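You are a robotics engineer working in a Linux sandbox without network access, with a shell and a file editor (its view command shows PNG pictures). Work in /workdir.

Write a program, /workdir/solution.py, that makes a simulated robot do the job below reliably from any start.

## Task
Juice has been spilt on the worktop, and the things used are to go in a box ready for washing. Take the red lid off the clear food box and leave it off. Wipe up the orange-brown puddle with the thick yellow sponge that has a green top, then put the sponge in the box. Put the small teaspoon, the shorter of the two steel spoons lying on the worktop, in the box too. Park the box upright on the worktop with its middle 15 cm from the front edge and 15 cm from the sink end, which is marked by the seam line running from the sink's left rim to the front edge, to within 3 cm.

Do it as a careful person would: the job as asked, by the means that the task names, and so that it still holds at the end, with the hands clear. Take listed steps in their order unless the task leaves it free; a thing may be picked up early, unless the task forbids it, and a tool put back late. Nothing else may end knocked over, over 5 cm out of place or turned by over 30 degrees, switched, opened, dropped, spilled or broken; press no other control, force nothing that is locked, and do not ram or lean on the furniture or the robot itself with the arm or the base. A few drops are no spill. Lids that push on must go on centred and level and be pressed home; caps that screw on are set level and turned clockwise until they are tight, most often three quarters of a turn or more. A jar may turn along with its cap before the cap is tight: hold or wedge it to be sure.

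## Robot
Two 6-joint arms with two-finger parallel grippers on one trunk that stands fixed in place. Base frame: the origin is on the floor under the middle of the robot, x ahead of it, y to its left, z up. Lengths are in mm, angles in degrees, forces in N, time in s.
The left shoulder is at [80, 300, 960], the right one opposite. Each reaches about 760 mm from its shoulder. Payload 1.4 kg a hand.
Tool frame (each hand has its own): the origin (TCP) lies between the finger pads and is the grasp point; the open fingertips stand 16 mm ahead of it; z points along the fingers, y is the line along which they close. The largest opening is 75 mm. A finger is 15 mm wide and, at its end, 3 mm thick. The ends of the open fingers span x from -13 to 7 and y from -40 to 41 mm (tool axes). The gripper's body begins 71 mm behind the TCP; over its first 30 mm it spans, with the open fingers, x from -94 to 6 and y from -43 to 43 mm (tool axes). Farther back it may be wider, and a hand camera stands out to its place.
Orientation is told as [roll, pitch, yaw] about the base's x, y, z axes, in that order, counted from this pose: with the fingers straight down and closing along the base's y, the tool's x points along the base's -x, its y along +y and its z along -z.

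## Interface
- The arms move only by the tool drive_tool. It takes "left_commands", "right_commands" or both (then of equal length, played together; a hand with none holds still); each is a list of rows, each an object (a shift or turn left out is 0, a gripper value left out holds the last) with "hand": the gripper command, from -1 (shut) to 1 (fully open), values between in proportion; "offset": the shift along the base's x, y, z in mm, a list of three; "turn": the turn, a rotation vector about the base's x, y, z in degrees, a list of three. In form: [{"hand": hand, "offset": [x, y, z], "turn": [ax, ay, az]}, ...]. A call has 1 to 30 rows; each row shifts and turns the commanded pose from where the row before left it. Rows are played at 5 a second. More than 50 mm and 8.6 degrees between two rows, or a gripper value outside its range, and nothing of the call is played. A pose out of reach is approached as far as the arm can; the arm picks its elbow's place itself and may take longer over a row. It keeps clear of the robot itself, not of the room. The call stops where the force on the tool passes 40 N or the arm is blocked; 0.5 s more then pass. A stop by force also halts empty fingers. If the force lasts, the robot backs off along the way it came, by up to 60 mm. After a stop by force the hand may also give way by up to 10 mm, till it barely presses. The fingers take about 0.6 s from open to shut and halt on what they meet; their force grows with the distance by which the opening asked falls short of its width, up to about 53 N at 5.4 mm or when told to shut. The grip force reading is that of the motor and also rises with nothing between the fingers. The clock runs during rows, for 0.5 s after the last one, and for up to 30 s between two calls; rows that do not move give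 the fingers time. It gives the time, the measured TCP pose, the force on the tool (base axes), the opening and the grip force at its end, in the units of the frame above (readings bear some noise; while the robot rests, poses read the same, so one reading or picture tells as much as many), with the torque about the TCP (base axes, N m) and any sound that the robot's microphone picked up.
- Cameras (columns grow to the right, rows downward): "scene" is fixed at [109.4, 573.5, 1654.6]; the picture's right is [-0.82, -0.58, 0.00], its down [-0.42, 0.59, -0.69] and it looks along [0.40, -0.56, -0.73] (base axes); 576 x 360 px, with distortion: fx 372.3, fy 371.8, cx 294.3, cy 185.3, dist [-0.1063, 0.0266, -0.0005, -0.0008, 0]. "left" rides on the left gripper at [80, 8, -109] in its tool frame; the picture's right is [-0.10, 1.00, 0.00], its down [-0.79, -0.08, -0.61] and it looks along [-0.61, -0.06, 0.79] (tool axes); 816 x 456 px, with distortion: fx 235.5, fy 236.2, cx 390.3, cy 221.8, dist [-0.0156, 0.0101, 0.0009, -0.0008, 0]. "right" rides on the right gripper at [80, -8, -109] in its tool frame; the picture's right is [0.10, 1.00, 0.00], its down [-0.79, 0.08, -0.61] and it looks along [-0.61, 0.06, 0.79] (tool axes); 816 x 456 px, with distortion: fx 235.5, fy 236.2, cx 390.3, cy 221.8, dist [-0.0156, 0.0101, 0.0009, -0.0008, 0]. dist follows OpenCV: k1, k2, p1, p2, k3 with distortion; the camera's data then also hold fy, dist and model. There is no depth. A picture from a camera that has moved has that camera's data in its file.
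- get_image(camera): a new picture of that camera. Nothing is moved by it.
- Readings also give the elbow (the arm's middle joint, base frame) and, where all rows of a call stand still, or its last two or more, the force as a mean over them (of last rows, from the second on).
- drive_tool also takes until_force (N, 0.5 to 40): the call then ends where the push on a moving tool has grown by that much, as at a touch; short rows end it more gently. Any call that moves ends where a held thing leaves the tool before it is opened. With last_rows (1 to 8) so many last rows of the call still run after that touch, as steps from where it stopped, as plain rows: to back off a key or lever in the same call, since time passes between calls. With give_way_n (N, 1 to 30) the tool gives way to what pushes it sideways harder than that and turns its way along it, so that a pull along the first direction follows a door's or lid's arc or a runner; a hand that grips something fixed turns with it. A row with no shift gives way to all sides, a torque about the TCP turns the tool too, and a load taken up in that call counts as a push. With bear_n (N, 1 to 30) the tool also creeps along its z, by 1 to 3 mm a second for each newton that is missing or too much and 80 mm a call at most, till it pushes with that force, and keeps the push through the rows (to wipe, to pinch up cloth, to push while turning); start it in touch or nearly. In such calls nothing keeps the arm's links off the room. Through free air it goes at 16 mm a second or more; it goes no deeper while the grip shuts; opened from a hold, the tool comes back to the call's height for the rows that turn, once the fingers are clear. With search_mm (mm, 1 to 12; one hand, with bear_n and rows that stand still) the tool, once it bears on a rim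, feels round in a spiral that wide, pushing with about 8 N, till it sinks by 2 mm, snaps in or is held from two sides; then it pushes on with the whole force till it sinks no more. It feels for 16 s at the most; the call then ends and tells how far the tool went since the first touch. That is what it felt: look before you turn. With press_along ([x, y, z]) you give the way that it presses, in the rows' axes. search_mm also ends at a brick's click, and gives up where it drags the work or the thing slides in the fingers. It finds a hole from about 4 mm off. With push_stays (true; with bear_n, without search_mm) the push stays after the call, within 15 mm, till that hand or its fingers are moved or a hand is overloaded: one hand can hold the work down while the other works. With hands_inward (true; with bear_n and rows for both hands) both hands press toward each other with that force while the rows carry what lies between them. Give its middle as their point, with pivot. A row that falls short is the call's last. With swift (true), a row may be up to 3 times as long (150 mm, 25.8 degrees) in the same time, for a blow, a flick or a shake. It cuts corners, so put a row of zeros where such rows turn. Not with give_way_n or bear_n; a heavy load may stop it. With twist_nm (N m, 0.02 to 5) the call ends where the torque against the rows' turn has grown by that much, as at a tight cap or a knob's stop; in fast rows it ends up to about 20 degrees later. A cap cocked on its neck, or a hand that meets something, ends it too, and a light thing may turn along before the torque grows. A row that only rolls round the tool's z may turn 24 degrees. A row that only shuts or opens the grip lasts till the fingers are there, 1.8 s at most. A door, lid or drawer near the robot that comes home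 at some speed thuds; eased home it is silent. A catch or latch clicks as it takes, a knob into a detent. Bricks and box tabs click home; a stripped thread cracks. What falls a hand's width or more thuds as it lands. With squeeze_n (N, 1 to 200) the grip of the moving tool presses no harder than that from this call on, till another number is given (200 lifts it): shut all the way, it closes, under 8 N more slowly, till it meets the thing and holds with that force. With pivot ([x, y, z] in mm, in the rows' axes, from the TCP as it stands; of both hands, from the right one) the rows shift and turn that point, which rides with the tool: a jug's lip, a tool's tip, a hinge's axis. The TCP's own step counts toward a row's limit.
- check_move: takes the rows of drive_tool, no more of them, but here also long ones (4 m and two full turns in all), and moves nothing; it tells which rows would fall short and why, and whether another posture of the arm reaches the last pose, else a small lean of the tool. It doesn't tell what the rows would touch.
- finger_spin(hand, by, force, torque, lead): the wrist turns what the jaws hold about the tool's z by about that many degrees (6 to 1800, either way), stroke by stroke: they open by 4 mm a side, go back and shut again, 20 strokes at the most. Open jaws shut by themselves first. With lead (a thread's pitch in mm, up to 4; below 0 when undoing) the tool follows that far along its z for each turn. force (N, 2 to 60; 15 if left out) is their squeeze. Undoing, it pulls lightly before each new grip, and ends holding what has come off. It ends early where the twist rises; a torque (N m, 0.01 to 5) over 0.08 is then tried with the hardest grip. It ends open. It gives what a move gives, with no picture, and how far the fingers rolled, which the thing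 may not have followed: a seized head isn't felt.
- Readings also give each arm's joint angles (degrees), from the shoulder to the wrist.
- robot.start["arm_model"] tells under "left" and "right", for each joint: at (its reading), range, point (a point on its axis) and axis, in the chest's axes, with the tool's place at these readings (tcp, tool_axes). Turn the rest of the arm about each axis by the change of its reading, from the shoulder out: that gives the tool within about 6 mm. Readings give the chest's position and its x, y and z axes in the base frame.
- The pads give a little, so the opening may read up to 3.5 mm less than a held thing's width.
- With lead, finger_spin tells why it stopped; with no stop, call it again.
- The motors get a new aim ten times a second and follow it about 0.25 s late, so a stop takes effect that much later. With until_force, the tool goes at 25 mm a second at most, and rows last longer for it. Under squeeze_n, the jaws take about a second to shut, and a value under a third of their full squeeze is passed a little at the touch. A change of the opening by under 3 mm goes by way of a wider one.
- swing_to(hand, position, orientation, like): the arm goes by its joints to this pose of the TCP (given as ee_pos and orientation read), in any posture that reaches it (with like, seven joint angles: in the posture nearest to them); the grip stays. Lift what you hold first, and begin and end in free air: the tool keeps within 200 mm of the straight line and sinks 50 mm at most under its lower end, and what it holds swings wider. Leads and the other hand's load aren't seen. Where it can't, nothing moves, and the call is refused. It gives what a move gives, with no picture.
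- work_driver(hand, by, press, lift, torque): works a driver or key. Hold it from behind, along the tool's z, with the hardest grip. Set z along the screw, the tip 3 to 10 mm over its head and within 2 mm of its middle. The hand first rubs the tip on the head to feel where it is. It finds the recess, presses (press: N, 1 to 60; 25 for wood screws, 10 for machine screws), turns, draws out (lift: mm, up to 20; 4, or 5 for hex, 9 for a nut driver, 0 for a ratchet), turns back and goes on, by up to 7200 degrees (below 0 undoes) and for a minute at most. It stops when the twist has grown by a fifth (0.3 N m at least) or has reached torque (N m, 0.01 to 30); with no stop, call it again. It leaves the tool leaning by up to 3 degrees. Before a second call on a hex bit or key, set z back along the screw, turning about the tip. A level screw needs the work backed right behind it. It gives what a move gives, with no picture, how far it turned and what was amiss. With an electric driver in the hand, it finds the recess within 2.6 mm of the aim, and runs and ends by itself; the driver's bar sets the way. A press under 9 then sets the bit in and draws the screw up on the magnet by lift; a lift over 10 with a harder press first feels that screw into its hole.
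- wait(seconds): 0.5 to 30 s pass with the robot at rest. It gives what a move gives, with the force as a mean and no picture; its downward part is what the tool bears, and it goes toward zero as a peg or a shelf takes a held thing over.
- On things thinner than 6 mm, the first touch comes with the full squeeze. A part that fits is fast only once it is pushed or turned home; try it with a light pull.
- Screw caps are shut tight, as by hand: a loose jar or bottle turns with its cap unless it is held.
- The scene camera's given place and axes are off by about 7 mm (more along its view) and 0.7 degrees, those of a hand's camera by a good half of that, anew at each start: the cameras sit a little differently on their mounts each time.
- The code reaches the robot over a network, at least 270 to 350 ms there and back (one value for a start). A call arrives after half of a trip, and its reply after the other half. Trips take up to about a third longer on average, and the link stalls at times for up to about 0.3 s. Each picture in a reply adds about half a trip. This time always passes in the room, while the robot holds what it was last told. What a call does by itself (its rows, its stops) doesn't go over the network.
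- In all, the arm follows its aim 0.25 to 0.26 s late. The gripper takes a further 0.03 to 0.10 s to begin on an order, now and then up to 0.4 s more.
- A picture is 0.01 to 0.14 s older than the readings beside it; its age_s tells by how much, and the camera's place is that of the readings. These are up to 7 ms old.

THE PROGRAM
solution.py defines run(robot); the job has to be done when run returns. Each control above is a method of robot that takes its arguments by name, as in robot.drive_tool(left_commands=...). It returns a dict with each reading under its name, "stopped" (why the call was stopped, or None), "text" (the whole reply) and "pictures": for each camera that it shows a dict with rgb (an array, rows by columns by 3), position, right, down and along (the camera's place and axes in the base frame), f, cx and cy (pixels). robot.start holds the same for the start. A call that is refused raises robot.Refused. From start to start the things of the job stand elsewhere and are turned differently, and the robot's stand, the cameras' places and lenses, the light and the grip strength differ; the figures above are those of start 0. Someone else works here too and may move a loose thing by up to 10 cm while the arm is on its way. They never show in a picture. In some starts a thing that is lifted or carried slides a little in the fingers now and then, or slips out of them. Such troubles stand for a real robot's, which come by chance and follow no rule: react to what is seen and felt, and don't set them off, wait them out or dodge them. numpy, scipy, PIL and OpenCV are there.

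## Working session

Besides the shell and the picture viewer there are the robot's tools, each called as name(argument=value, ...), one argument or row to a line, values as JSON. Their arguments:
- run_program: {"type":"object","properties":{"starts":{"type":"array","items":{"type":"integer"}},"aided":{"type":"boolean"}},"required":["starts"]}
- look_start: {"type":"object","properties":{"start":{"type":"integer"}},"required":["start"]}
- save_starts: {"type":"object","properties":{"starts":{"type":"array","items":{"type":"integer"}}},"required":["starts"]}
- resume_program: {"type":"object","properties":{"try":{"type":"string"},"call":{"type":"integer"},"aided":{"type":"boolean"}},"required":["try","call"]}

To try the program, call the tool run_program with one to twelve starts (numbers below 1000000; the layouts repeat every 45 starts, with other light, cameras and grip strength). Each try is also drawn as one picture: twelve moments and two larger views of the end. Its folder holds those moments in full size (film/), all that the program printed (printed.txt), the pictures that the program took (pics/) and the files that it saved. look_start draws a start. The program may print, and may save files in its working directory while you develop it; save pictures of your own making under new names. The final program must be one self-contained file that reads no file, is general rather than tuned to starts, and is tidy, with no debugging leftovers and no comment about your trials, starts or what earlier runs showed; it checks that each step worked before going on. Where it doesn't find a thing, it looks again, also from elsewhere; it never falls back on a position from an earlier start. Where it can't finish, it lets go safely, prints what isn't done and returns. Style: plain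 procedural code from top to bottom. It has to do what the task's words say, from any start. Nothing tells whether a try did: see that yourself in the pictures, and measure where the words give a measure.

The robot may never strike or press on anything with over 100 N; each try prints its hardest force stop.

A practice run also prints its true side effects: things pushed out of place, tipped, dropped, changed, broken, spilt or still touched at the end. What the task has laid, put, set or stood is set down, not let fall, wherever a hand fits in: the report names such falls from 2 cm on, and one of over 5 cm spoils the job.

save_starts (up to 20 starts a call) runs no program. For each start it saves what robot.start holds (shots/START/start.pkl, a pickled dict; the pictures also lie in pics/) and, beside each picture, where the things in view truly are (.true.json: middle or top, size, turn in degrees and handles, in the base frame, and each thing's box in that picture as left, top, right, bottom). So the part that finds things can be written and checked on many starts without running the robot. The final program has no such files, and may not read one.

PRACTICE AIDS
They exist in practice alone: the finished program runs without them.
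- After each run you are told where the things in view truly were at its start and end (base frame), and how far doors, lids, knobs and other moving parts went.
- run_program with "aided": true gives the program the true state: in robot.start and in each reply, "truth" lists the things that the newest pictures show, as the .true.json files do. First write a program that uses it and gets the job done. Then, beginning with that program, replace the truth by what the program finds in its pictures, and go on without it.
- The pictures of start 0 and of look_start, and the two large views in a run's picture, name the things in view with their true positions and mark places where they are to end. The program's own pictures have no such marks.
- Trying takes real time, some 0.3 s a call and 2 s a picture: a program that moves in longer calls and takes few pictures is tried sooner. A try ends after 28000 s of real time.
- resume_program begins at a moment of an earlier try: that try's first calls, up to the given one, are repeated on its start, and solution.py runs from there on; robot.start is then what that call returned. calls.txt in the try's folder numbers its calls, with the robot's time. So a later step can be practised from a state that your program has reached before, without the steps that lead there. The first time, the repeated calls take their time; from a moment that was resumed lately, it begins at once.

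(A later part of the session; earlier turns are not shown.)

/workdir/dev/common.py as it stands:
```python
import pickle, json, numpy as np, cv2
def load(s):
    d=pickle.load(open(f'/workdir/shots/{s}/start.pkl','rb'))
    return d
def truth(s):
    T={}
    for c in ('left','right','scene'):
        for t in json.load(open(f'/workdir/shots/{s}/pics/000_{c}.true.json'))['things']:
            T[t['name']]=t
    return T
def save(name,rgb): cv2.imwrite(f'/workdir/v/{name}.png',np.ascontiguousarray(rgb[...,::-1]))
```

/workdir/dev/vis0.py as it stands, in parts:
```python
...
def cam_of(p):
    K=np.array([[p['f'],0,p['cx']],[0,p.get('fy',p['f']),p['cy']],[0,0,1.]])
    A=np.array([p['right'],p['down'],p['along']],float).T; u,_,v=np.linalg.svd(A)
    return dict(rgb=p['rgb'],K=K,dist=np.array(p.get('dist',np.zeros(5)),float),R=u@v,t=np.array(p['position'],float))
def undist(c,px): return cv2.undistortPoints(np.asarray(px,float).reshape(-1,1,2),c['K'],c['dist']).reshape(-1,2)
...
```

run_program(
  starts=[1,6],
  aided=true,
)

```text
start 1: the program ran to its end; ended at 173 s after 104 calls; force stops 0; side effects: sponge was laid on the spill, not wiped over it; picture: runs/013_start1/film.png
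truly, at the start (base frame, mm): food box middle [570.0, 50.0, 930.0], turned 0.0 degrees; sponge middle [671.0, -121.0, 916.0]; teaspoon middle [650.0, 316.0, 907.0], turned 122.0 degrees; worktop top [710.0, 520.0, 900.0], turned -90.0 degrees; scouring pad middle [480.0, 400.0, 905.0]; top kitchen drawer middle [572.0, 85.0, 777.0], slid to 0.0 (shut 0.0, open 475.0); lid middle [570.0, 50.0, 959.0], turned 0.0 degrees; second kitchen drawer middle [572.0, 85.0, 634.0], slid to 0.0 (shut 0.0, open 475.0)
truly, at the end (base frame, mm): food box middle [570.0, 50.0, 930.0], turned 0.0 degrees; sponge middle [671.0, -121.0, 916.0]; teaspoon middle [650.0, 316.0, 907.0], turned 122.0 degrees; worktop top [710.0, 520.0, 900.0], turned -90.0 degrees; lid middle [570.0, 50.0, 959.0], turned 0.0 degrees; top kitchen drawer middle [572.0, 85.0, 777.0], slid to 0.0 (shut 0.0, open 475.0); scouring pad middle [480.0, 400.0, 905.0]; second kitchen drawer middle [572.0, 85.0, 634.0], slid to 0.0 (shut 0.0, open 475.0); plain spoon middle [706.0, 442.0, 905.0], turned -2.0 degrees; dish brush middle [825.0, 0.0, 920.0], turned 82.0 degrees; teacup middle [900.0, 200.0, 931.0], turned 110.0 degrees
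truly, parts that move: top kitchen drawer slides from 0 (shut) to 475 (open) mm: 0 at the start, 0 to 0 on the way, 0 at the end; second kitchen drawer slides from 0 (shut) to 475 (open) mm: 0 at the start, 0 to 0 on the way, 0 at the end; third kitchen drawer slides from 0 (shut) to 475 (open) mm: 0 at the start, 0 to 0 on the way, 0 at the end
pre  t=148.9 l [467.5, 170.3, 951.0] [0.2, -24.8, -19.4] F [-6.1, 2.4, -2.0] op 74.9 0.1 stop None []
rel  t=151.9 l [470.3, 169.9, 914.8] [0.2, -25.0, -19.6] F [-3.2, 1.0, 0.3] op 74.9 0.0 stop stopped in row 11 (left hand): the force on the tool changed by as much as was asked; the commanded pose now lies on the row's line, as far along as the tool got ["stopped in row 11 (left hand): the force on the tool changed by as much as was asked; the commanded pose now lies on the row's line, as far along as the tool got"]
: [[1.0, 0.0, 0.0], [0.0, 1.0, 0.0], [0.0, 0.0, 1.0]]
stopped in row 11 (left hand): the force on the tool changed by as much as was asked; the commanded pose now lies on the row's line, as far along as the tool got
rel  t=153.2 l [470.2, 169.4, 914.8] [0.2, -25.1, -19.7] F [-1.9, 1.2, -0.4] op 74.9 0.0 stop None []
rel  t=154.4 l [470.0, 169.5, 919.6] [0.2, -24.8, -19.7] F [-2.5, -0.1, -2.2] op 74.9 0.1 stop None []
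rel  t=155.7 l [469.6, 169.4, 926.8] [0.2, -24.4, -19.7] F [-2.6, 0.9, -3.2] op 74.9 0.0 stop None []
rel  t=156.9 l [470.0, 169.4, 935.6] [0.2, -24.2, -19.7] F [-1.2, -0.1, -2.5] op 74.9 0.0 stop None []
rel  t=158.2 l [472.0, 168.7, 934.9] [0.2, -24.7, -19.7] F [4.7, -1.7, 1.4] op 74.9 0.0 stop None []
rel  t=159.4 l [472.2, 168.8, 929.2] [0.2, -24.9, -19.7] F [2.1, -1.0, 1.6] op 74.9 0.1 stop None []
rel  t=160.7 l [472.1, 168.5, 922.4] [0.2, -25.2, -19.7] F [2.7, -1.0, 1.6] op 74.9 0.1 stop None []
rel  t=161.9 l [472.0, 168.6, 916.6] [0.2, -25.5, -19.7] F [0.7, 0.5, 1.6] op 74.9 0.0 stop None []
rel  t=163.2 l [472.5, 168.3, 913.7] [0.2, -25.7, -19.8] F [5.1, 0.0, 5.4] op 74.9 0.2 stop None []
rel  t=164.4 l [472.3, 168.4, 913.1] [-0.1, -26.0, -19.7] F [3.2, 0.7, 9.6] op 74.9 0.0 stop None []
rel  t=165.7 l [472.2, 168.2, 912.7] [-0.1, -26.5, -19.7] F [0.0, 1.9, 11.1] op 74.9 0.0 stop None []
rel  t=167.5 l [472.2, 168.3, 912.8] [-0.1, -26.5, -19.7] F [-1.7, 1.3, 9.7] op 74.9 0.1 stop None []
rel  t=168.8 l [472.2, 168.3, 912.8] [-0.1, -26.5, -19.7] F [-1.9, 0.3, 9.4] op 74.9 0.1 stop None []
rel  t=170.0 l [472.1, 168.5, 913.2] [-0.1, -26.5, -19.7] F [-2.3, 2.1, 4.5] op 74.9 0.1 stop None []
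rel  t=171.2 l [470.2, 169.5, 913.4] [-0.2, -25.5, -19.6] F [-8.7, 3.2, -0.5] op 74.9 0.0 stop None []
rel  t=172.5 l [470.4, 168.9, 920.4] [-0.1, -25.3, -19.7] F [-5.1, 2.6, -1.5] op 74.9 0.0 stop None []

start 6: the program ran to its end; ended at 174 s after 104 calls; force stops 0; side effects: sponge was laid on the spill, not wiped over it; picture: runs/013_start6/film.png
truly, at the start (base frame, mm): food box middle [570.0, 0.0, 930.0], turned 0.0 degrees; sponge middle [695.0, -168.0, 916.0]; teaspoon middle [688.0, 148.0, 907.0], turned 72.0 degrees; worktop top [710.0, 470.0, 900.0], turned -90.0 degrees; scouring pad middle [480.0, 350.0, 905.0]; top kitchen drawer middle [572.0, 35.0, 777.0], slid to 0.0 (shut 0.0, open 475.0); lid middle [570.0, 0.0, 959.0], turned 0.0 degrees; second kitchen drawer middle [572.0, 35.0, 634.0], slid to 0.0 (shut 0.0, open 475.0)
truly, at the end (base frame, mm): food box middle [570.0, 0.0, 930.0], turned 0.0 degrees; sponge middle [695.0, -168.0, 916.0]; teaspoon middle [688.0, 148.0, 907.0], turned 72.0 degrees; worktop top [710.0, 470.0, 900.0], turned -90.0 degrees; scouring pad middle [480.0, 350.0, 905.0]; lid middle [570.0, 0.0, 959.0], turned 0.0 degrees; top kitchen drawer middle [572.0, 35.0, 777.0], slid to 0.0 (shut 0.0, open 475.0); second kitchen drawer middle [572.0, 35.0, 634.0], slid to 0.0 (shut 0.0, open 475.0); plain spoon middle [706.0, 392.0, 905.0], turned -2.0 degrees; dish brush middle [825.0, -50.0, 920.0], turned 82.0 degrees; teacup middle [900.0, 150.0, 931.0], turned 110.0 degrees; side plate middle [710.0, 550.0, 910.0], turned -60.0 degrees
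truly, parts that move: top kitchen drawer slides from 0 (shut) to 475 (open) mm: 0 at the start, 0 to 0 on the way, 0 at the end; second kitchen drawer slides from 0 (shut) to 475 (open) mm: 0 at the start, 0 to 0 on the way, 0 at the end; spray bottle trigger turns from 0 (shut) to 20 (open) degrees: -0 at the start, -0 to -0 on the way, -0 at the end
pre  t=150.3 l [470.6, 168.7, 955.4] [0.0, -25.1, -19.6] F [0.0, 0.6, 0.0] op 74.9 0.1 stop None []
rel  t=153.3 l [471.6, 168.4, 918.5] [0.1, -25.6, -19.8] F [-2.5, 1.2, -0.8] op 74.9 0.0 stop stopped in row 10 (left hand): the force on the tool changed by as much as was asked; the commanded pose now lies on the row's line, as far along as the tool got ["stopped in row 10 (left hand): the force on the tool changed by as much as was asked; the commanded pose now lies on the row's line, as far along as the tool got"]
: [[1.0, 0.0, 0.0], [0.0, 1.0, 0.0], [0.0, 0.0, 1.0]]
stopped in row 10 (left hand): the force on the tool changed by as much as was asked; the commanded pose now lies on the row's line, as far along as the tool got
rel  t=154.6 l [471.5, 168.1, 918.6] [0.1, -25.6, -19.8] F [-1.7, 0.7, -0.3] op 74.9 0.1 stop None []
rel  t=155.9 l [469.8, 169.4, 923.9] [0.1, -24.9, -19.8] F [-1.9, 1.0, -1.4] op 74.9 0.1 stop None []
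rel  t=157.1 l [469.8, 169.4, 932.3] [0.1, -24.6, -19.7] F [1.0, -0.3, -0.8] op 74.9 0.1 stop None []
rel  t=158.4 l [470.2, 169.4, 942.0] [0.1, -24.4, -19.9] F [2.3, -0.4, -1.6] op 74.9 0.0 stop None []
rel  t=159.6 l [471.8, 168.4, 939.3] [0.1, -24.9, -20.0] F [2.8, -1.0, 1.0] op 74.9 0.1 stop None []
rel  t=160.9 l [471.7, 168.4, 934.0] [0.1, -25.0, -20.0] F [2.7, -0.4, 1.5] op 74.9 0.0 stop None []
rel  t=162.2 l [471.8, 168.4, 927.6] [0.1, -25.3, -20.0] F [1.6, 0.3, 1.4] op 74.9 0.0 stop None []
rel  t=163.5 l [472.8, 167.9, 922.2] [0.2, -25.8, -20.0] F [0.2, 0.1, 2.3] op 74.9 0.0 stop None []
rel  t=164.7 l [472.9, 167.9, 918.1] [0.2, -25.7, -20.0] F [1.0, -0.6, 5.3] op 74.9 0.0 stop None []
rel  t=166.1 l [472.6, 167.9, 917.6] [0.0, -26.4, -20.0] F [1.2, 0.2, 9.8] op 74.9 0.1 stop None []
rel  t=167.3 l [472.4, 167.9, 916.9] [-0.4, -27.0, -19.9] F [1.3, -0.1, 12.0] op 74.9 0.1 stop None []
rel  t=169.2 l [472.4, 167.9, 917.1] [-0.4, -27.0, -19.8] F [0.5, 0.6, 9.8] op 74.9 0.0 stop None []
rel  t=170.5 l [472.4, 167.9, 917.1] [-0.4, -27.0, -19.8] F [-0.2, 1.6, 9.1] op 74.9 0.1 stop None []
rel  t=171.7 l [472.4, 167.9, 917.6] [-0.4, -27.0, -19.8] F [-3.3, 2.8, 2.9] op 74.9 0.1 stop None []
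rel  t=173.0 l [469.6, 168.7, 920.9] [-0.4, -26.1, -19.8] F [-7.1, 3.3, -0.7] op 74.9 0.1 stop None []
rel  t=174.2 l [470.3, 168.7, 927.8] [-0.4, -25.6, -19.8] F [-4.3, 1.8, -0.7] op 74.9 0.1 stop None []
```

```bash
cd /workdir/dev; python3 -c "
import pickle,numpy as np
np.set_printoptions(precision=2,suppress=True,linewidth=200)
for s in (1,6):
  L=pickle.load(open(f'../runs/013_start{s}/log.pkl','rb'))
  for side in ('left','right'):
    l=[x for x in L if x[0]==side]; qc=np.array([x[1] for x in l]); qm=np.array([x[2] for x in l]); e=(qc-qm)[1:]; d=np.diff(qc,axis=0)
    print(s,side,'pos err rms',np.array([x[4] for x in l]).std(0),np.array([x[4] for x in l]).mean(0))
    for j in range(6):
      a,b=e[d[:,j]>4,j],e[d[:,j]<-4,j]; print('   j',j,'up %.2f+-%.2f  down %.2f+-%.2f'%(a.mean(),a.std(),b.mean(),b.std()))
"
```

```text
1 left pos err rms [2.42 1.63 2.99] [-0.1  -1.25  0.52]
   j 0 up 0.31+-0.16  down 0.09+-0.21
   j 1 up 0.57+-0.31  down -0.62+-0.26
   j 2 up 0.49+-0.29  down -0.38+-0.54
   j 3 up 0.33+-0.33  down -0.47+-0.35
   j 4 up 0.28+-0.14  down -0.49+-0.22
   j 5 up 0.48+-0.20  down -0.13+-0.21
1 right pos err rms [2.11 1.42 3.63] [ 0.74  0.2  -0.5 ]
   j 0 up 0.26+-0.23  down -0.14+-0.12
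   j 1 up 0.44+-0.47  down -0.84+-0.26
   j 2 up 0.75+-0.54  down -0.04+-1.00
   j 3 up -0.07+-0.59  down -0.17+-0.32
   j 4 up 0.07+-0.21  down -0.50+-0.25
   j 5 up 0.29+-0.13  down -0.36+-0.14
6 left pos err rms [2.49 1.68 3.14] [ 0.18 -1.23  0.64]
   j 0 up 0.36+-0.20  down 0.10+-0.37
   j 1 up 0.38+-0.24  down -0.92+-0.35
   j 2 up 0.81+-0.46  down -0.25+-0.32
   j 3 up 0.17+-0.28  down -0.78+-0.21
   j 4 up 0.35+-0.19  down -0.57+-0.29
   j 5 up 0.50+-0.26  down -0.14+-0.21
6 right pos err rms [2.3  1.46 3.28] [-0.15 -0.49 -0.83]
   j 0 up 0.30+-0.13  down -0.08+-0.20
   j 1 up 0.67+-0.29  down -0.64+-0.31
   j 2 up 0.61+-0.40  down -0.64+-0.44
   j 3 up 0.19+-0.55  down -0.31+-0.33
   j 4 up 0.14+-0.21  down -0.52+-0.18
   j 5 up 0.41+-0.15  down -0.28+-0.18
```

```bash
cd /workdir/dev; cat >> vis0.py <<'E'
def level(c):
    """Small turn that brings the picture's straight edges in line with the room's axes."""
    g=cv2.cvtColor(c['rgb'],cv2.COLOR_RGB2GRAY); g=cv2.createCLAHE(2.5,(8,5)).apply(cv2.GaussianBlur(g,(0,0),0.8))
    s=cv2.createLineSegmentDetector().detect(g)[0].reshape(-1,4); L=np.hypot(s[:,0]-s[:,2],s[:,1]-s[:,3])
    dark=cv2.dilate((cv2.blur(c['rgb'].max(2),(5,5))<90).astype(np.uint8),np.ones((7,7),np.uint8))>0
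    mid=np.clip(((s[:,:2]+s[:,2:])/2).astype(int),0,[g.shape[1]-1,g.shape[0]-1]); k=(L>16)&~dark[mid[:,1],mid[:,0]]; s,L=s[k],L[k]
    ray=lambda p:(lambda r:r/np.linalg.norm(r,axis=1)[:,None])(np.c_[undist(c,p),np.ones(len(p))]@c['R'].T)
    a,b=ray(s[:,:2]),ray(s[:,2:]); n=np.cross(a,b); n/=np.linalg.norm(n,axis=1)[:,None]; m=a+b; m/=np.linalg.norm(m,axis=1)[:,None]
    E=np.eye(3); sig=np.hypot(0.004,0.35/L)
    for wide in (.09,.07,.05,.035,.025,.015,.01,.005,.003,0,0):
        N,M=n@E.T,m@E.T; lever=np.sqrt(1.02-M*M); err=N/lever; ax=np.abs(err).argmin(1); i=np.arange(len(ax))
        e=err[i,ax]; J=np.cross(N,np.eye(3)[ax])/lever[i,ax][:,None]; sc=np.hypot(wide,2*sig)
        w=1/(1+(e/sc)**2)**2/np.hypot(sig,wide/3)**2*(L/30 if wide>.02 else 1)
        H=J.T@(w[:,None]*J)+np.eye(3)/0.05**2; rv=Rot.from_matrix(E).as_rotvec()
        E=Rot.from_rotvec(np.linalg.solve(H,-J.T@(w*e)-rv/0.05**2)).as_matrix()@E
    return E,np.degrees(np.sqrt(np.linalg.eigvalsh(np.linalg.inv(H)).max())),int((np.abs(e)<2*sig).sum()),len(e)
E
cat >> common.py <<'E'
def shot(path):
    d=json.load(open(path[:-4]+'.json')); d['rgb']=np.ascontiguousarray(cv2.imread(path)[...,::-1]); return d
E
cat > t6.py <<'E'
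from common import *; from kin import *
import glob,time
exec(open('vis0.py').read())
for f in sorted(glob.glob('../runs/005_start0/pics/*.png')+glob.glob('../runs/012_start5/pics/*left.png')+glob.glob('../runs/011_start4/pics/*left.png')):
    t=time.time(); c=cam_of(shot(f)); E,sd,n,N=level(c); print(f[8:],np.round(-Rot.from_matrix(E).as_rotvec(degrees=True),1),round(sd,2),n,N,round(time.time()-t,2))
E
python3 t6.py
```

```text
005_start0/pics/000_left.png [-1.  -2.1 -0.5] 0.11 139 363 0.05
005_start0/pics/000_right.png [2.2 1.6 3.8] 0.09 180 426 0.06
005_start0/pics/000_scene.png [0.  0.3 0.5] 0.15 105 225 0.03
005_start0/pics/012_left.png [-1.4 -1.4 -2. ] 0.14 150 314 0.05
005_start0/pics/016_left.png [-2.  -1.7 -0.8] 0.09 152 294 0.05
005_start0/pics/017_scene.png [-0.1  0.3  0.4] 0.18 98 220 0.03
005_start0/pics/019_right.png [-0.   1.3  4.6] 0.14 120 292 0.05
005_start0/pics/021_right.png [0.  0.9 4.4] 0.15 83 202 0.05
005_start0/pics/025_left.png [-1.6 -1.4 -1.8] 0.14 109 248 0.05
005_start0/pics/026_right.png [-0.1  0.9  4.5] 0.11 76 202 0.05
005_start0/pics/027_scene.png [-0.   0.2  0.3] 0.18 106 234 0.03
011_start4/pics/000_left.png [-1.4  0.6  3.5] 0.11 199 413 0.05
011_start4/pics/003_left.png [-3.1  1.3  2.2] 0.14 122 305 0.05
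011_start4/pics/004_left.png [-3.   1.4  2.3] 0.14 129 296 0.05
011_start4/pics/007_left.png [-2.2  1.6  2.3] 0.13 67 193 0.05
011_start4/pics/009_left.png [-2.5  1.7  2.5] 0.17 58 202 0.05
011_start4/pics/017_left.png [-2.1  2.1  0.4] 0.39 63 232 0.05
011_start4/pics/021_left.png [-2.8  1.7  2. ] 0.19 76 211 0.05
011_start4/pics/024_left.png [-3.1  1.5  2.1] 0.1 112 285 0.05
011_start4/pics/036_left.png [-2.7  1.1  0.3] 0.25 89 229 0.05
011_start4/pics/041_left.png [-3.8  1.7  2.7] 0.2 183 364 0.05
011_start4/pics/043_left.png [-3.2  0.5  2.7] 0.16 91 232 0.05
011_start4/pics/055_left.png [-3.6  0.8  2.7] 0.23 157 282 0.05
012_start5/pics/000_left.png [-1.8 -1.7 -1. ] 0.26 63 174 0.05
012_start5/pics/002_left.png [-1.5 -1.2 -1.5] 0.2 122 212 0.05
012_start5/pics/003_left.png [-1.7 -1.  -1.7] 0.22 118 212 0.05
012_start5/pics/006_left.png [-1.9 -1.1 -0.7] 0.26 109 181 0.05
012_start5/pics/008_left.png [-2.  -0.4 -0.7] 0.19 119 191 0.05
012_start5/pics/018_left.png [-2.1 -0.   0.5] 0.2 105 164 0.05
012_start5/pics/026_left.png [-1.2 -1.1 -0.3] 0.23 131 192 0.05
012_start5/pics/029_left.png [-1.2 -1.1 -0.4] 0.24 138 211 0.05
012_start5/pics/041_left.png [-1.3 -1.2 -0.9] 0.22 133 183 0.05
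012_start5/pics/050_left.png [-0.9 -3.  -0.3] 0.28 85 154 0.05
012_start5/pics/052_left.png [-1.  -1.9 -0.6] 0.27 98 168 0.05
012_start5/pics/062_left.png [-1.  -1.7 -1.2] 0.23 102 171 0.05
```

```bash
cd /workdir/dev; ls -la . ../runs; cat kin.py lib0.py
```

```text
.:
total 60
drwxr-xr-x 2 agent agent 4096 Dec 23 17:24 .
drwxr-xr-x 8 agent agent 4096 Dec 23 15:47 ..
-rw-r--r-- 1 agent agent  538 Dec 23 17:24 common.py
-rw-r--r-- 1 agent agent 1453 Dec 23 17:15 e.py
-rw-r--r-- 1 agent agent 1595 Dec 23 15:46 kin.py
-rw-r--r-- 1 agent agent 2817 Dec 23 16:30 lib0.py
-rw-r--r-- 1 agent agent  907 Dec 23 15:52 sheet.py
-rw-r--r-- 1 agent agent  977 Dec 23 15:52 t1.py
-rw-r--r-- 1 agent agent  785 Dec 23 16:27 t2.py
-rw-r--r-- 1 agent agent  750 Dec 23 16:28 t3.py
-rw-r--r-- 1 agent agent  913 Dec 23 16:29 t4.py
-rw-r--r-- 1 agent agent 1079 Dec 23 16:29 t5.py
-rw-r--r-- 1 agent agent  406 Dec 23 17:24 t6.py
-rw-r--r-- 1 agent agent 6401 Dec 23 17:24 vis0.py

../runs:
total 52
drwxr-xr-x 13 agent agent 4096 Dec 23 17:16 .
drwxr-xr-x  8 agent agent 4096 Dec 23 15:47 ..
drwxr-xr-x  3 agent agent 4096 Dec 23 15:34 002_start1
drwxr-xr-x  4 agent agent 4096 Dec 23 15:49 005_start0
drwxr-xr-x  4 agent agent 4096 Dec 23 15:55 006_start0
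drwxr-xr-x  4 agent agent 4096 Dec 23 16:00 007_start0
drwxr-xr-x  3 agent agent 4096 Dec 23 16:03 008_start0
drwxr-xr-x  4 agent agent 4096 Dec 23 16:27 009_start0
drwxr-xr-x  4 agent agent 4096 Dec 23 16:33 010_start0
drwxr-xr-x  4 agent agent 4096 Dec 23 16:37 011_start4
drwxr-xr-x  4 agent agent 4096 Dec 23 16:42 012_start5
drwxr-xr-x  4 agent agent 4096 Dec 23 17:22 013_start1
drwxr-xr-x  4 agent agent 4096 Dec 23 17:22 013_start6
import numpy as np
from scipy.spatial.transform import Rotation as Rot
R0=np.diag([-1.,1.,-1.])
def R_of(rpy): return Rot.from_euler('xyz',rpy,degrees=True).as_matrix()@R0
def rpy_of(R): return Rot.from_matrix(R@R0.T).as_euler('xyz',degrees=True)
def rot(axis,deg):
    a=np.asarray(axis,float); return Rot.from_rotvec(a/np.linalg.norm(a)*np.radians(deg)).as_matrix()
BASE={'left':np.array([60.,300.,960.]),'right':np.array([60.,-300.,960.])}
WT=np.array([-44.0,0,-166.5])
def ik(side,p,R):
    """joint angles (j1 as azimuth, j2, j4, j5, yaw from 90, roll) and the reach left"""
    W=np.asarray(p)+R@WT-BASE[side]
    az=np.arctan2(W[1],W[0]); e=np.array([np.cos(az),np.sin(az),0]); n=np.array([-e[1],e[0],0])
    z=R[:,2]; yaw=np.degrees(np.arcsin(np.clip(z@n,-1,1)))
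    a=np.arctan2(z@e,z[2])%(2*np.pi)
    r=W@e-20-74*np.sin(a); h=W[2]-74*np.cos(a)
    D=np.hypot(r,h); L1,L2=264.,252.2
    c=np.clip((D*D-L1*L1-L2*L2)/(2*L1*L2),-1,1); b=np.arccos(c)
    j2=np.degrees(np.arctan2(r,h)-np.arctan2(L2*np.sin(b),L1+L2*np.cos(b)))
    j4=np.degrees(b)+13.8; j5=np.degrees(a)-j2-j4
    x0=e*np.cos(a)-np.array([0,0,1.])*np.sin(a); y0=np.cross(z,x0)
    roll=np.degrees(np.arctan2(R[:,0]@y0,R[:,0]@x0))
    return np.array([np.degrees(az),j2,j4,j5,yaw,roll]),L1+L2-D
def ok(side,p,R,m=3,mr=4):
    q,left=ik(side,p,R)
    return left>mr and abs(q[3])<88-m and abs(q[4])<88-m and abs(q[5])<118-m and q[1]<118-m and q[2]<175-m
def hand(az,tilt,roll=0):
    """fingers leaning by tilt toward azimuth az, rolled about themselves"""
    return rot([0,0,1],az)@rot([0,1,0],-tilt)@R0@rot([0,0,1],roll)
import cv2, pickle
G={}
def pose(side): r=G['last']; return np.array(r[side+'_ee_pos'],float),R_of(r[side+'_orientation'])
def show(tag,side):
    r=G['last']; print('%-4s t=%.1f'%(tag,r['time']),side[0],r[side+'_ee_pos'],r[side+'_orientation'],'F',r[side+'_force'],'op',r[side+'_opening'],r[side+'_gripper_force'],'stop',r['stopped'], [l for l in r['text'].split('\n') if not l.startswith(('left_','right_','time','chest')) and 'allow a turn' not in l])
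def drive(**k):
    G['last']=G['robot'].drive_tool(**k); return G['last']
def rows_to(p0,Ra,p1,Rb,step=35,ang=7,hand=None):
    rv=Rot.from_matrix(Rb@Ra.T).as_rotvec(degrees=True); d=np.array(p1)-p0
    n=int(max(1,np.ceil(np.linalg.norm(d)/step),np.ceil(np.linalg.norm(rv)/ang)))
    r={'offset':list(map(float,d/n)),'turn':list(map(float,rv/n))}
    if hand is not None: r['hand']=hand
    return [dict(r) for _ in range(n)]
def go(side,p,R=None,step=35,hand=None,tag='go',**k):
    p0,Ra=pose(side); R=Ra if R is None else R
    rows=rows_to(p0,Ra,p,R,step,hand=hand)
    for i in range(0,len(rows),30): drive(**{side+'_commands':rows[i:i+30]},**k)
    if G.get('v',1): show(tag,side)
def rel(side,d,n=1,tag='rel',hand=None,turn=(0,0,0),**k):
    r={'offset':[float(x)/n for x in d],'turn':[float(x)/n for x in turn]}
    if hand is not None: r['hand']=hand
    drive(**{side+'_commands':[dict(r) for _ in range(n)]},**k); show(tag,side)
def pic(c,name=None):
    r=G['robot'].get_image(camera=c)
    if name: pickle.dump(r,open(name+'.pkl','wb'))
    return r
def init(robot): G['robot']=robot; G['last']=robot.start; G['left']=np.array([-1.4,-.26,-.53]); G['right']=np.array([5.7,1.4,-5.25])
def tr(name,r=None):
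    for t in (r or G['last']).get('truth',[]):
        if t['name']==name: return t
def hcam(side,name=None):
    c=cam_of(pic(side,name)['pictures'][side]); c['t']=c['t']+pose(side)[1]@G.get(side,np.zeros(3)); return c
def calib(side):
    G[side]=np.zeros(3); G[side]=mount_error(hcam(side),*pose(side))[0]; print('mount',G[side])
def see_lid(side,guess,name=None):
    c=hcam(side,name); px=lid_px(c,guess); t,R,e=fit(c,px,lid_model(),guess,np.eye(3))
    p,Rt=pose(side); print('   lid',side,np.round(t,1),np.round(Rot.from_matrix(R).as_rotvec(degrees=True),1),round(e,2),'tcp in lid',np.round(R.T@(p-t),1)); return t,R
def state(c='scene',name=None):
    r=pic(c,name)
    print('   TRUE',[(n,t['centre'],t.get('yaw'),t.get('tilt')) for n in ('lid','food box') for t in [tr(n,r)] if t])
def settle(side,p,R,n=3,tol=1.5,**k):
    go(side,p,R,**k)
    for i in range(n):
        a,b=pose(side)
        if np.linalg.norm(a-p)<tol and Rot.from_matrix(b@R.T).magnitude()<0.02: break
        go(side,p,R,tag='fix')
def F(side,s=1.0):
    G['last']=G['robot'].wait(seconds=s); print('   wait',G['last'][side+'_force'],G['last'][side+'_torque'])
```

```bash
cd /workdir/dev; cat vis0.py e.py common.py sheet.py
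```

```text
from scipy.optimize import least_squares
def cam_of(p):
    K=np.array([[p['f'],0,p['cx']],[0,p.get('fy',p['f']),p['cy']],[0,0,1.]])
    A=np.array([p['right'],p['down'],p['along']],float).T; u,_,v=np.linalg.svd(A)
    return dict(rgb=p['rgb'],K=K,dist=np.array(p.get('dist',np.zeros(5)),float),R=u@v,t=np.array(p['position'],float))
def undist(c,px): return cv2.undistortPoints(np.asarray(px,float).reshape(-1,1,2),c['K'],c['dist']).reshape(-1,2)
def project(c,P):
    q=(np.asarray(P,float).reshape(-1,3)-c['t'])@c['R']; x,y=q[:,0]/q[:,2],q[:,1]/q[:,2]; r=x*x+y*y; k1,k2,p1,p2,k3=c['dist']
    g=1+r*(k1+r*(k2+r*k3))
    return np.c_[x*g+2*p1*x*y+p2*(r+2*x*x),y*g+p1*(r+2*y*y)+2*p2*x*y]*[c['K'][0,0],c['K'][1,1]]+c['K'][:2,2]
def on_plane(c,px,z):
    d=np.c_[undist(c,px),np.ones(len(np.atleast_2d(px)))]@c['R'].T
    return c['t']+d*((z-c['t'][2])/d[:,2:])
def ring(l,w,r,z,n=6):
    out=[]
    for k,(sx,sy) in enumerate([(1,1),(-1,1),(-1,-1),(1,-1)]):
        a=np.radians(np.linspace(0,90,n)+90*k); out.append(np.c_[sx*(l/2-r)+r*np.cos(a),sy*(w/2-r)+r*np.sin(a),np.full(n,z)])
    return np.vstack(out)
def cuboid(x,y,z): return np.array([[a,b,c] for a in x for b in y for c in z],float)
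def lid_model(r=26,tw=23.5,tz=-15,tx=88):
    return [np.vstack([ring(170,98,r,-8.5),ring(170,98,r,3),ring(168,96,r-1,6.5),ring(162,90,r-4,8.5)]),cuboid((-tx,-85),(-tw,tw),(tz,4)),cuboid((tx,85),(-tw,tw),(tz,4))]
def hull_dist(P,q):
    h=P[cv2.convexHull(P.astype(np.float32),returnPoints=False)[:,0]]; e=np.roll(h,-1,0)-h
    n=np.c_[e[:,1],-e[:,0]]/np.maximum(np.linalg.norm(e,axis=1),1e-9)[:,None]
    return (q@n.T-(h*n).sum(1)).max(1)
def red_mask(rgb):
    f=cv2.GaussianBlur(rgb.astype(np.float32),(0,0),0.6); R,Gn,B=f[...,0],f[...,1],f[...,2]
    return ((R-Gn)>0.3*R)&(R>55)&((Gn-B)<0.35*(R-Gn))
def outline(c,mask,bad):
    cs,_=cv2.findContours(mask.astype(np.uint8),cv2.RETR_EXTERNAL,cv2.CHAIN_APPROX_NONE)
    p=np.vstack([k[:,0] for k in cs if len(k)>25]); b=cv2.dilate(bad.astype(np.uint8),np.ones((7,7),np.uint8))>0
    b[:2]=b[-2:]=True; b[:,:2]=b[:,-2:]=True
    return p[~b[p[:,1],p[:,0]]]
def fit(c,px,model,t0,Rm,prior=(100,100,100,10,10,10)):
    q=undist(c,px)
    def res(v):
        Rr=Rot.from_rotvec(v[3:],degrees=True).as_matrix()@Rm; d=[]
        for P in model:
            X=(P@Rr.T+t0+v[:3]-c['t'])@c['R']; d.append(hull_dist(X[:,:2]/X[:,2:],q))
        return np.r_[np.min(d,0)*c['K'][0,0]+0.5,v/np.array(prior)*3]
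    s=least_squares(res,np.zeros(6),loss='soft_l1',f_scale=3,diff_step=None,x_scale=[1,1,1,.5,.5,.5])
    s=least_squares(res,s.x,loss='cauchy',f_scale=1,x_scale=[1,1,1,.5,.5,.5])
    return t0+s.x[:3],Rot.from_rotvec(s.x[3:],degrees=True).as_matrix()@Rm,np.mean(np.abs(s.fun[:-6]))
def lid_px(c,guess):
    m=red_mask(c['rgb']); n,lab,st,ce=cv2.connectedComponentsWithStats(m.astype(np.uint8))
    g=project(c,lid_model()[0]+guess); roi=np.zeros(m.shape,np.uint8); cv2.fillConvexPoly(roi,cv2.convexHull(g.astype(np.int32)),1); roi=cv2.dilate(roi,np.ones((41,41),np.uint8))>0
    keep=[i for i in range(1,n) if st[i,4]>60 and (roi[lab==i]).mean()>0.4]; m=np.isin(lab,keep)
    f=c['rgb'].astype(int); dark=(f.max(2)<95)&(f[...,0]-f[...,1]<22)
    return outline(c,m,cv2.erode(dark.astype(np.uint8),np.ones((3,3),np.uint8)))
from scipy.ndimage import map_coordinates
TIP=np.array([[7,-39.2,15],[7,39.2,15.]])
def find_tips(c,p,R):
    """Pixels of the two open fingertips: a finger's outline is slid over the picture to where it parts dark from light best."""
    g=np.log(cv2.GaussianBlur(c['rgb'].max(2).astype(np.float32),(0,0),0.7)+15); out=[]; score=[]
    shape=np.array([(-31,35),(-21,25),(-13,15),(-8.7,10),(-3.6,3),(-2,.6),(0,0),(2,.6),(3.3,3),(4.2,6),(4.7,10),(5,15),(4.8,25),(4.7,35)])
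    edge=np.vstack([np.linspace(a,b,3,endpoint=False) for a,b in zip(shape,shape[1:])])
    q=project(c,p+TIP@R.T); u=(q[1]-q[0])/np.linalg.norm(q[1]-q[0]); v=np.array([-u[1],u[0]]); lean=0.45*np.arcsin(u[1])
    for k,s in enumerate((1,-1)):
        e=(edge*[s,1])@np.array([[np.cos(lean),np.sin(lean)],[-np.sin(lean),np.cos(lean)]])
        t=np.gradient(e,axis=0); n=s*np.c_[t[:,1],-t[:,0]]/np.linalg.norm(t,axis=1)[:,None]
        at=q[k]
        for span,step in ((16,1),(1,.2)):
            d=np.arange(-span,span+.01,step); S=np.stack(np.meshgrid(d,d),-1).reshape(-1,1,2)+at
            val=lambda P: map_coordinates(g,[P[...,1],P[...,0]],order=1)
            f=np.minimum(val(S+e+1.3*n)-val(S+e-1.3*n),1.0).mean(1); at=S[f.argmax(),0]
        out.append(at); score.append(f.max())
    return np.array(out),min(score)
def mount_error(c,p,R):
    px,score=find_tips(c,p,R); r=np.c_[undist(c,px),np.ones(2)]@c['R'].T; r/=np.linalg.norm(r,axis=1)[:,None]
    A=np.vstack([np.eye(3)-np.outer(a,a) for a in r]+[np.eye(3)*0.05]); P=p+TIP@R.T-c['t']
    b=np.concatenate([(np.eye(3)-np.outer(a,a))@x for a,x in zip(r,P)]+[np.zeros(3)])
    return R.T@np.linalg.lstsq(A,b,rcond=None)[0],score,px
def level(c):
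    """Small turn that brings the picture's straight edges in line with the room's axes."""
    g=cv2.cvtColor(c['rgb'],cv2.COLOR_RGB2GRAY); g=cv2.createCLAHE(2.5,(8,5)).apply(cv2.GaussianBlur(g,(0,0),0.8))
    s=cv2.createLineSegmentDetector().detect(g)[0].reshape(-1,4); L=np.hypot(s[:,0]-s[:,2],s[:,1]-s[:,3])
    dark=cv2.dilate((cv2.blur(c['rgb'].max(2),(5,5))<90).astype(np.uint8),np.ones((7,7),np.uint8))>0
    mid=np.clip(((s[:,:2]+s[:,2:])/2).astype(int),0,[g.shape[1]-1,g.shape[0]-1]); k=(L>16)&~dark[mid[:,1],mid[:,0]]; s,L=s[k],L[k]
    ray=lambda p:(lambda r:r/np.linalg.norm(r,axis=1)[:,None])(np.c_[undist(c,p),np.ones(len(p))]@c['R'].T)
    a,b=ray(s[:,:2]),ray(s[:,2:]); n=np.cross(a,b); n/=np.linalg.norm(n,axis=1)[:,None]; m=a+b; m/=np.linalg.norm(m,axis=1)[:,None]
    E=np.eye(3); sig=np.hypot(0.004,0.35/L)
    for wide in (.09,.07,.05,.035,.025,.015,.01,.005,.003,0,0):
        N,M=n@E.T,m@E.T; lever=np.sqrt(1.02-M*M); err=N/lever; ax=np.abs(err).argmin(1); i=np.arange(len(ax))
        e=err[i,ax]; J=np.cross(N,np.eye(3)[ax])/lever[i,ax][:,None]; sc=np.hypot(wide,2*sig)
        w=1/(1+(e/sc)**2)**2/np.hypot(sig,wide/3)**2*(L/30 if wide>.02 else 1)
        H=J.T@(w[:,None]*J)+np.eye(3)/0.05**2; rv=Rot.from_matrix(E).as_rotvec()
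        E=Rot.from_rotvec(np.linalg.solve(H,-J.T@(w*e)-rv/0.05**2)).as_matrix()@E
    return E,np.degrees(np.sqrt(np.linalg.eigvalsh(np.linalg.inv(H)).max())),int((np.abs(e)<2*sig).sum()),len(e)
def run(robot):
    init(robot); G['v']=0
    rng=np.random.default_rng(1); log=[]
    cmd={s:pose(s) for s in ('left','right')}
    def to(side,p,R,step=35,**k):
        rows=rows_to(*cmd[side],p,R,step); drive(**{side+'_commands':rows},**k); cmd[side]=(np.array(p,float),R)
        log.append((side,ik(side,p,R)[0],ik(side,*pose(side))[0],G['last'][side+'_force'],pose(side)[0]-p))
    for side,sg in (('left',1),('right',-1)):
        p=cmd[side][0]; to(side,[p[0],p[1],1020],hand(0,10)); to(side,[420,sg*220,1030],hand(0,35))
        for i in range(22):
            while True:
                p=np.array([rng.uniform(380,650),sg*rng.uniform(120,280),rng.uniform(1010,1060)]); R=hand(rng.uniform(-25,25),rng.uniform(30,60),rng.uniform(-60,60))
                if ok(side,p,R,8,15): break
            to(side,p,R)
            if i%4==0:
                for k in range(3): to(side,p+rng.uniform(-6,6,3),R)
        to(side,[380,sg*300,1030],hand(0,30))
    pickle.dump(log,open('log.pkl','wb'))
    to('left',[470,170,950],hand(-20,25)); show('pre','left')
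    rel('left',[0,0,-70],14,until_force=6); print(G['last']['text'].split('chest axes')[-1][-300:])
    rel('left',[0,0,0],2); rel('left',[0,0,10],2); rel('left',[0,0,10],2);rel('left',[0,0,10],2)
    for i in range(7): rel('left',[0,0,-8],2)
    rel('left',[0,0,0],5,bear_n=6,press_along=[0,0,-1]); rel('left',[0,0,0],2);  rel('left',[0,0,10],2); rel('left',[0,0,10],2); rel('left',[0,0,10],2)
import pickle, json, numpy as np, cv2
def load(s):
    d=pickle.load(open(f'/workdir/shots/{s}/start.pkl','rb'))
    return d
def truth(s):
    T={}
    for c in ('left','right','scene'):
        for t in json.load(open(f'/workdir/shots/{s}/pics/000_{c}.true.json'))['things']:
            T[t['name']]=t
    return T
def save(name,rgb): cv2.imwrite(f'/workdir/v/{name}.png',np.ascontiguousarray(rgb[...,::-1]))
def shot(path):
    d=json.load(open(path[:-4]+'.json')); d['rgb']=np.ascontiguousarray(cv2.imread(path)[...,::-1]); return d
import sys,glob,cv2,numpy as np
# sheet.py run pattern cols scale [x0 y0 x1 y1]
run=sorted(glob.glob(f'/workdir/runs/{sys.argv[1]}*'))[-1]
fs=[]
for pat in sys.argv[2].split(','): fs+=sorted(glob.glob(f'{run}/pics/*{pat}*.png'))
fs=[f for f in fs if '/000_' not in f]
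cols=int(sys.argv[3]); sc=float(sys.argv[4]); ims=[]
for f in fs:
    im=cv2.imread(f)
    if 'scene' not in f: im=im[::-1,::-1]
    else: im=cv2.copyMakeBorder(cv2.resize(im,(730,456)),0,0,43,43,cv2.BORDER_CONSTANT)
    if len(sys.argv)>5: x0,y0,x1,y1=map(int,sys.argv[5:9]); im=im[y0:y1,x0:x1]
    im=cv2.resize(im,None,fx=sc,fy=sc,interpolation=cv2.INTER_CUBIC if sc>1 else cv2.INTER_AREA).copy(); cv2.putText(im,f.split('/')[-1][:-4],(3,14),0,.5,(255,0,0),1); ims.append(im)
while len(ims)%cols: ims.append(ims[0]*0)
cv2.imwrite('/workdir/v/a.png',np.vstack([np.hstack(ims[i:i+cols]) for i in range(0,len(ims),cols)])); print(len(fs))
```

View /workdir/start0/pics/000_scene.png

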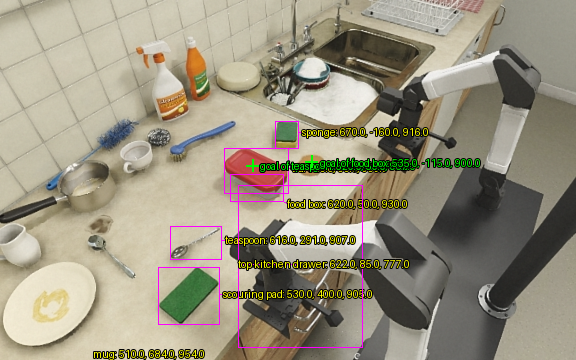

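```bash
cd /workdir; tail -25 runs/013_start1/printed.txt | cut -c1-260; cat shots/0/pics/000_scene.true.json | head -c 3000
```

```text
pre  t=148.9 l [467.5, 170.3, 951.0] [0.2, -24.8, -19.4] F [-6.1, 2.4, -2.0] op 74.9 0.1 stop None []
rel  t=151.9 l [470.3, 169.9, 914.8] [0.2, -25.0, -19.6] F [-3.2, 1.0, 0.3] op 74.9 0.0 stop stopped in row 11 (left hand): the force on the tool changed by as much as was asked; the commanded pose now lies on the row's line, as far along as the tool got ["sto
: [[1.0, 0.0, 0.0], [0.0, 1.0, 0.0], [0.0, 0.0, 1.0]]
stopped in row 11 (left hand): the force on the tool changed by as much as was asked; the commanded pose now lies on the row's line, as far along as the tool got
rel  t=153.2 l [470.2, 169.4, 914.8] [0.2, -25.1, -19.7] F [-1.9, 1.2, -0.4] op 74.9 0.0 stop None []
rel  t=154.4 l [470.0, 169.5, 919.6] [0.2, -24.8, -19.7] F [-2.5, -0.1, -2.2] op 74.9 0.1 stop None []
rel  t=155.7 l [469.6, 169.4, 926.8] [0.2, -24.4, -19.7] F [-2.6, 0.9, -3.2] op 74.9 0.0 stop None []
rel  t=156.9 l [470.0, 169.4, 935.6] [0.2, -24.2, -19.7] F [-1.2, -0.1, -2.5] op 74.9 0.0 stop None []
rel  t=158.2 l [472.0, 168.7, 934.9] [0.2, -24.7, -19.7] F [4.7, -1.7, 1.4] op 74.9 0.0 stop None []
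rel  t=159.4 l [472.2, 168.8, 929.2] [0.2, -24.9, -19.7] F [2.1, -1.0, 1.6] op 74.9 0.1 stop None []
rel  t=160.7 l [472.1, 168.5, 922.4] [0.2, -25.2, -19.7] F [2.7, -1.0, 1.6] op 74.9 0.1 stop None []
rel  t=161.9 l [472.0, 168.6, 916.6] [0.2, -25.5, -19.7] F [0.7, 0.5, 1.6] op 74.9 0.0 stop None []
rel  t=163.2 l [472.5, 168.3, 913.7] [0.2, -25.7, -19.8] F [5.1, 0.0, 5.4] op 74.9 0.2 stop None []
rel  t=164.4 l [472.3, 168.4, 913.1] [-0.1, -26.0, -19.7] F [3.2, 0.7, 9.6] op 74.9 0.0 stop None []
rel  t=165.7 l [472.2, 168.2, 912.7] [-0.1, -26.5, -19.7] F [0.0, 1.9, 11.1] op 74.9 0.0 stop None []
rel  t=167.5 l [472.2, 168.3, 912.8] [-0.1, -26.5, -19.7] F [-1.7, 1.3, 9.7] op 74.9 0.1 stop None []
rel  t=168.8 l [472.2, 168.3, 912.8] [-0.1, -26.5, -19.7] F [-1.9, 0.3, 9.4] op 74.9 0.1 stop None []
rel  t=170.0 l [472.1, 168.5, 913.2] [-0.1, -26.5, -19.7] F [-2.3, 2.1, 4.5] op 74.9 0.1 stop None []
rel  t=171.2 l [470.2, 169.5, 913.4] [-0.2, -25.5, -19.6] F [-8.7, 3.2, -0.5] op 74.9 0.0 stop None []
rel  t=172.5 l [470.4, 168.9, 920.4] [-0.1, -25.3, -19.7] F [-5.1, 2.6, -1.5] op 74.9 0.0 stop None []
{"time_s": 0.0, "things": [{"name": "food box", "centre": [620.0, 50.0, 930.0], "size": [162.0, 90.0, 61.0], "yaw": 0.0, "tilt": 0, "foot_top_z": [900.0, 961.0], "box": [230, 174, 283, 201]}, {"name": "sponge", "centre": [670.0, -160.0, 916.0], "corners": [[719.0, -182.0, 903.0], [671.0, -106.0, 903.0], [621.0, -138.0, 917.0], [669.0, -214.0, 929.0]], "top_z": 932.0, "box": [275, 121, 298, 148]}, {"name": "teaspoon", "centre": [616.0, 291.0, 907.0], "size": [140.0, 29.0, 14.0], "yaw": 78.0, "tilt": 0, "foot_top_z": [900.0, 914.0], "handles": [[612.0, 272.0, 907.0]], "box": [170, 226, 221, 259]}, {"name": "worktop", "top": [760.0, 520.0, 900.0], "size": [1480.0, 700.0], "yaw":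 -90.0}, {"name": "scouring pad", "centre": [530.0, 400.0, 905.0], "corners": [[563.0, 342.0, 905.0], [563.0, 458.0, 906.0], [497.0, 458.0, 906.0], [497.0, 342.0, 906.0]], "top_z": 909.0, "box": [158, 267, 219, 324]}, {"name": "top kitchen drawer", "centre": [622.0, 85.0, 777.0], "handles": [[375.0, 85.0, 795.0]], "moves": "slides", "axis": [-1.0, 0.0, 0.0], "now": 0.0, "shut_open": [0.0, 475.0], "box": [238, 185, 362, 347]}, {"name": "lid", "centre": [620.0, 50.0, 959.0], "size": [170.0, 98.0, 17.0], "yaw": 0.0, "tilt": 0, "foot_top_z": [951.0, 968.0], "box": [224, 148, 288, 193]}, {"name": "mug", "centre": [510.0, 684.0, 954.0], "size": [129.0, 97.0, 108.0], "yaw": -90.0, "tilt": 0, "foot_top_z": [900.0, 1008.0], "box": [93, 373, 104, 376]}]}
```

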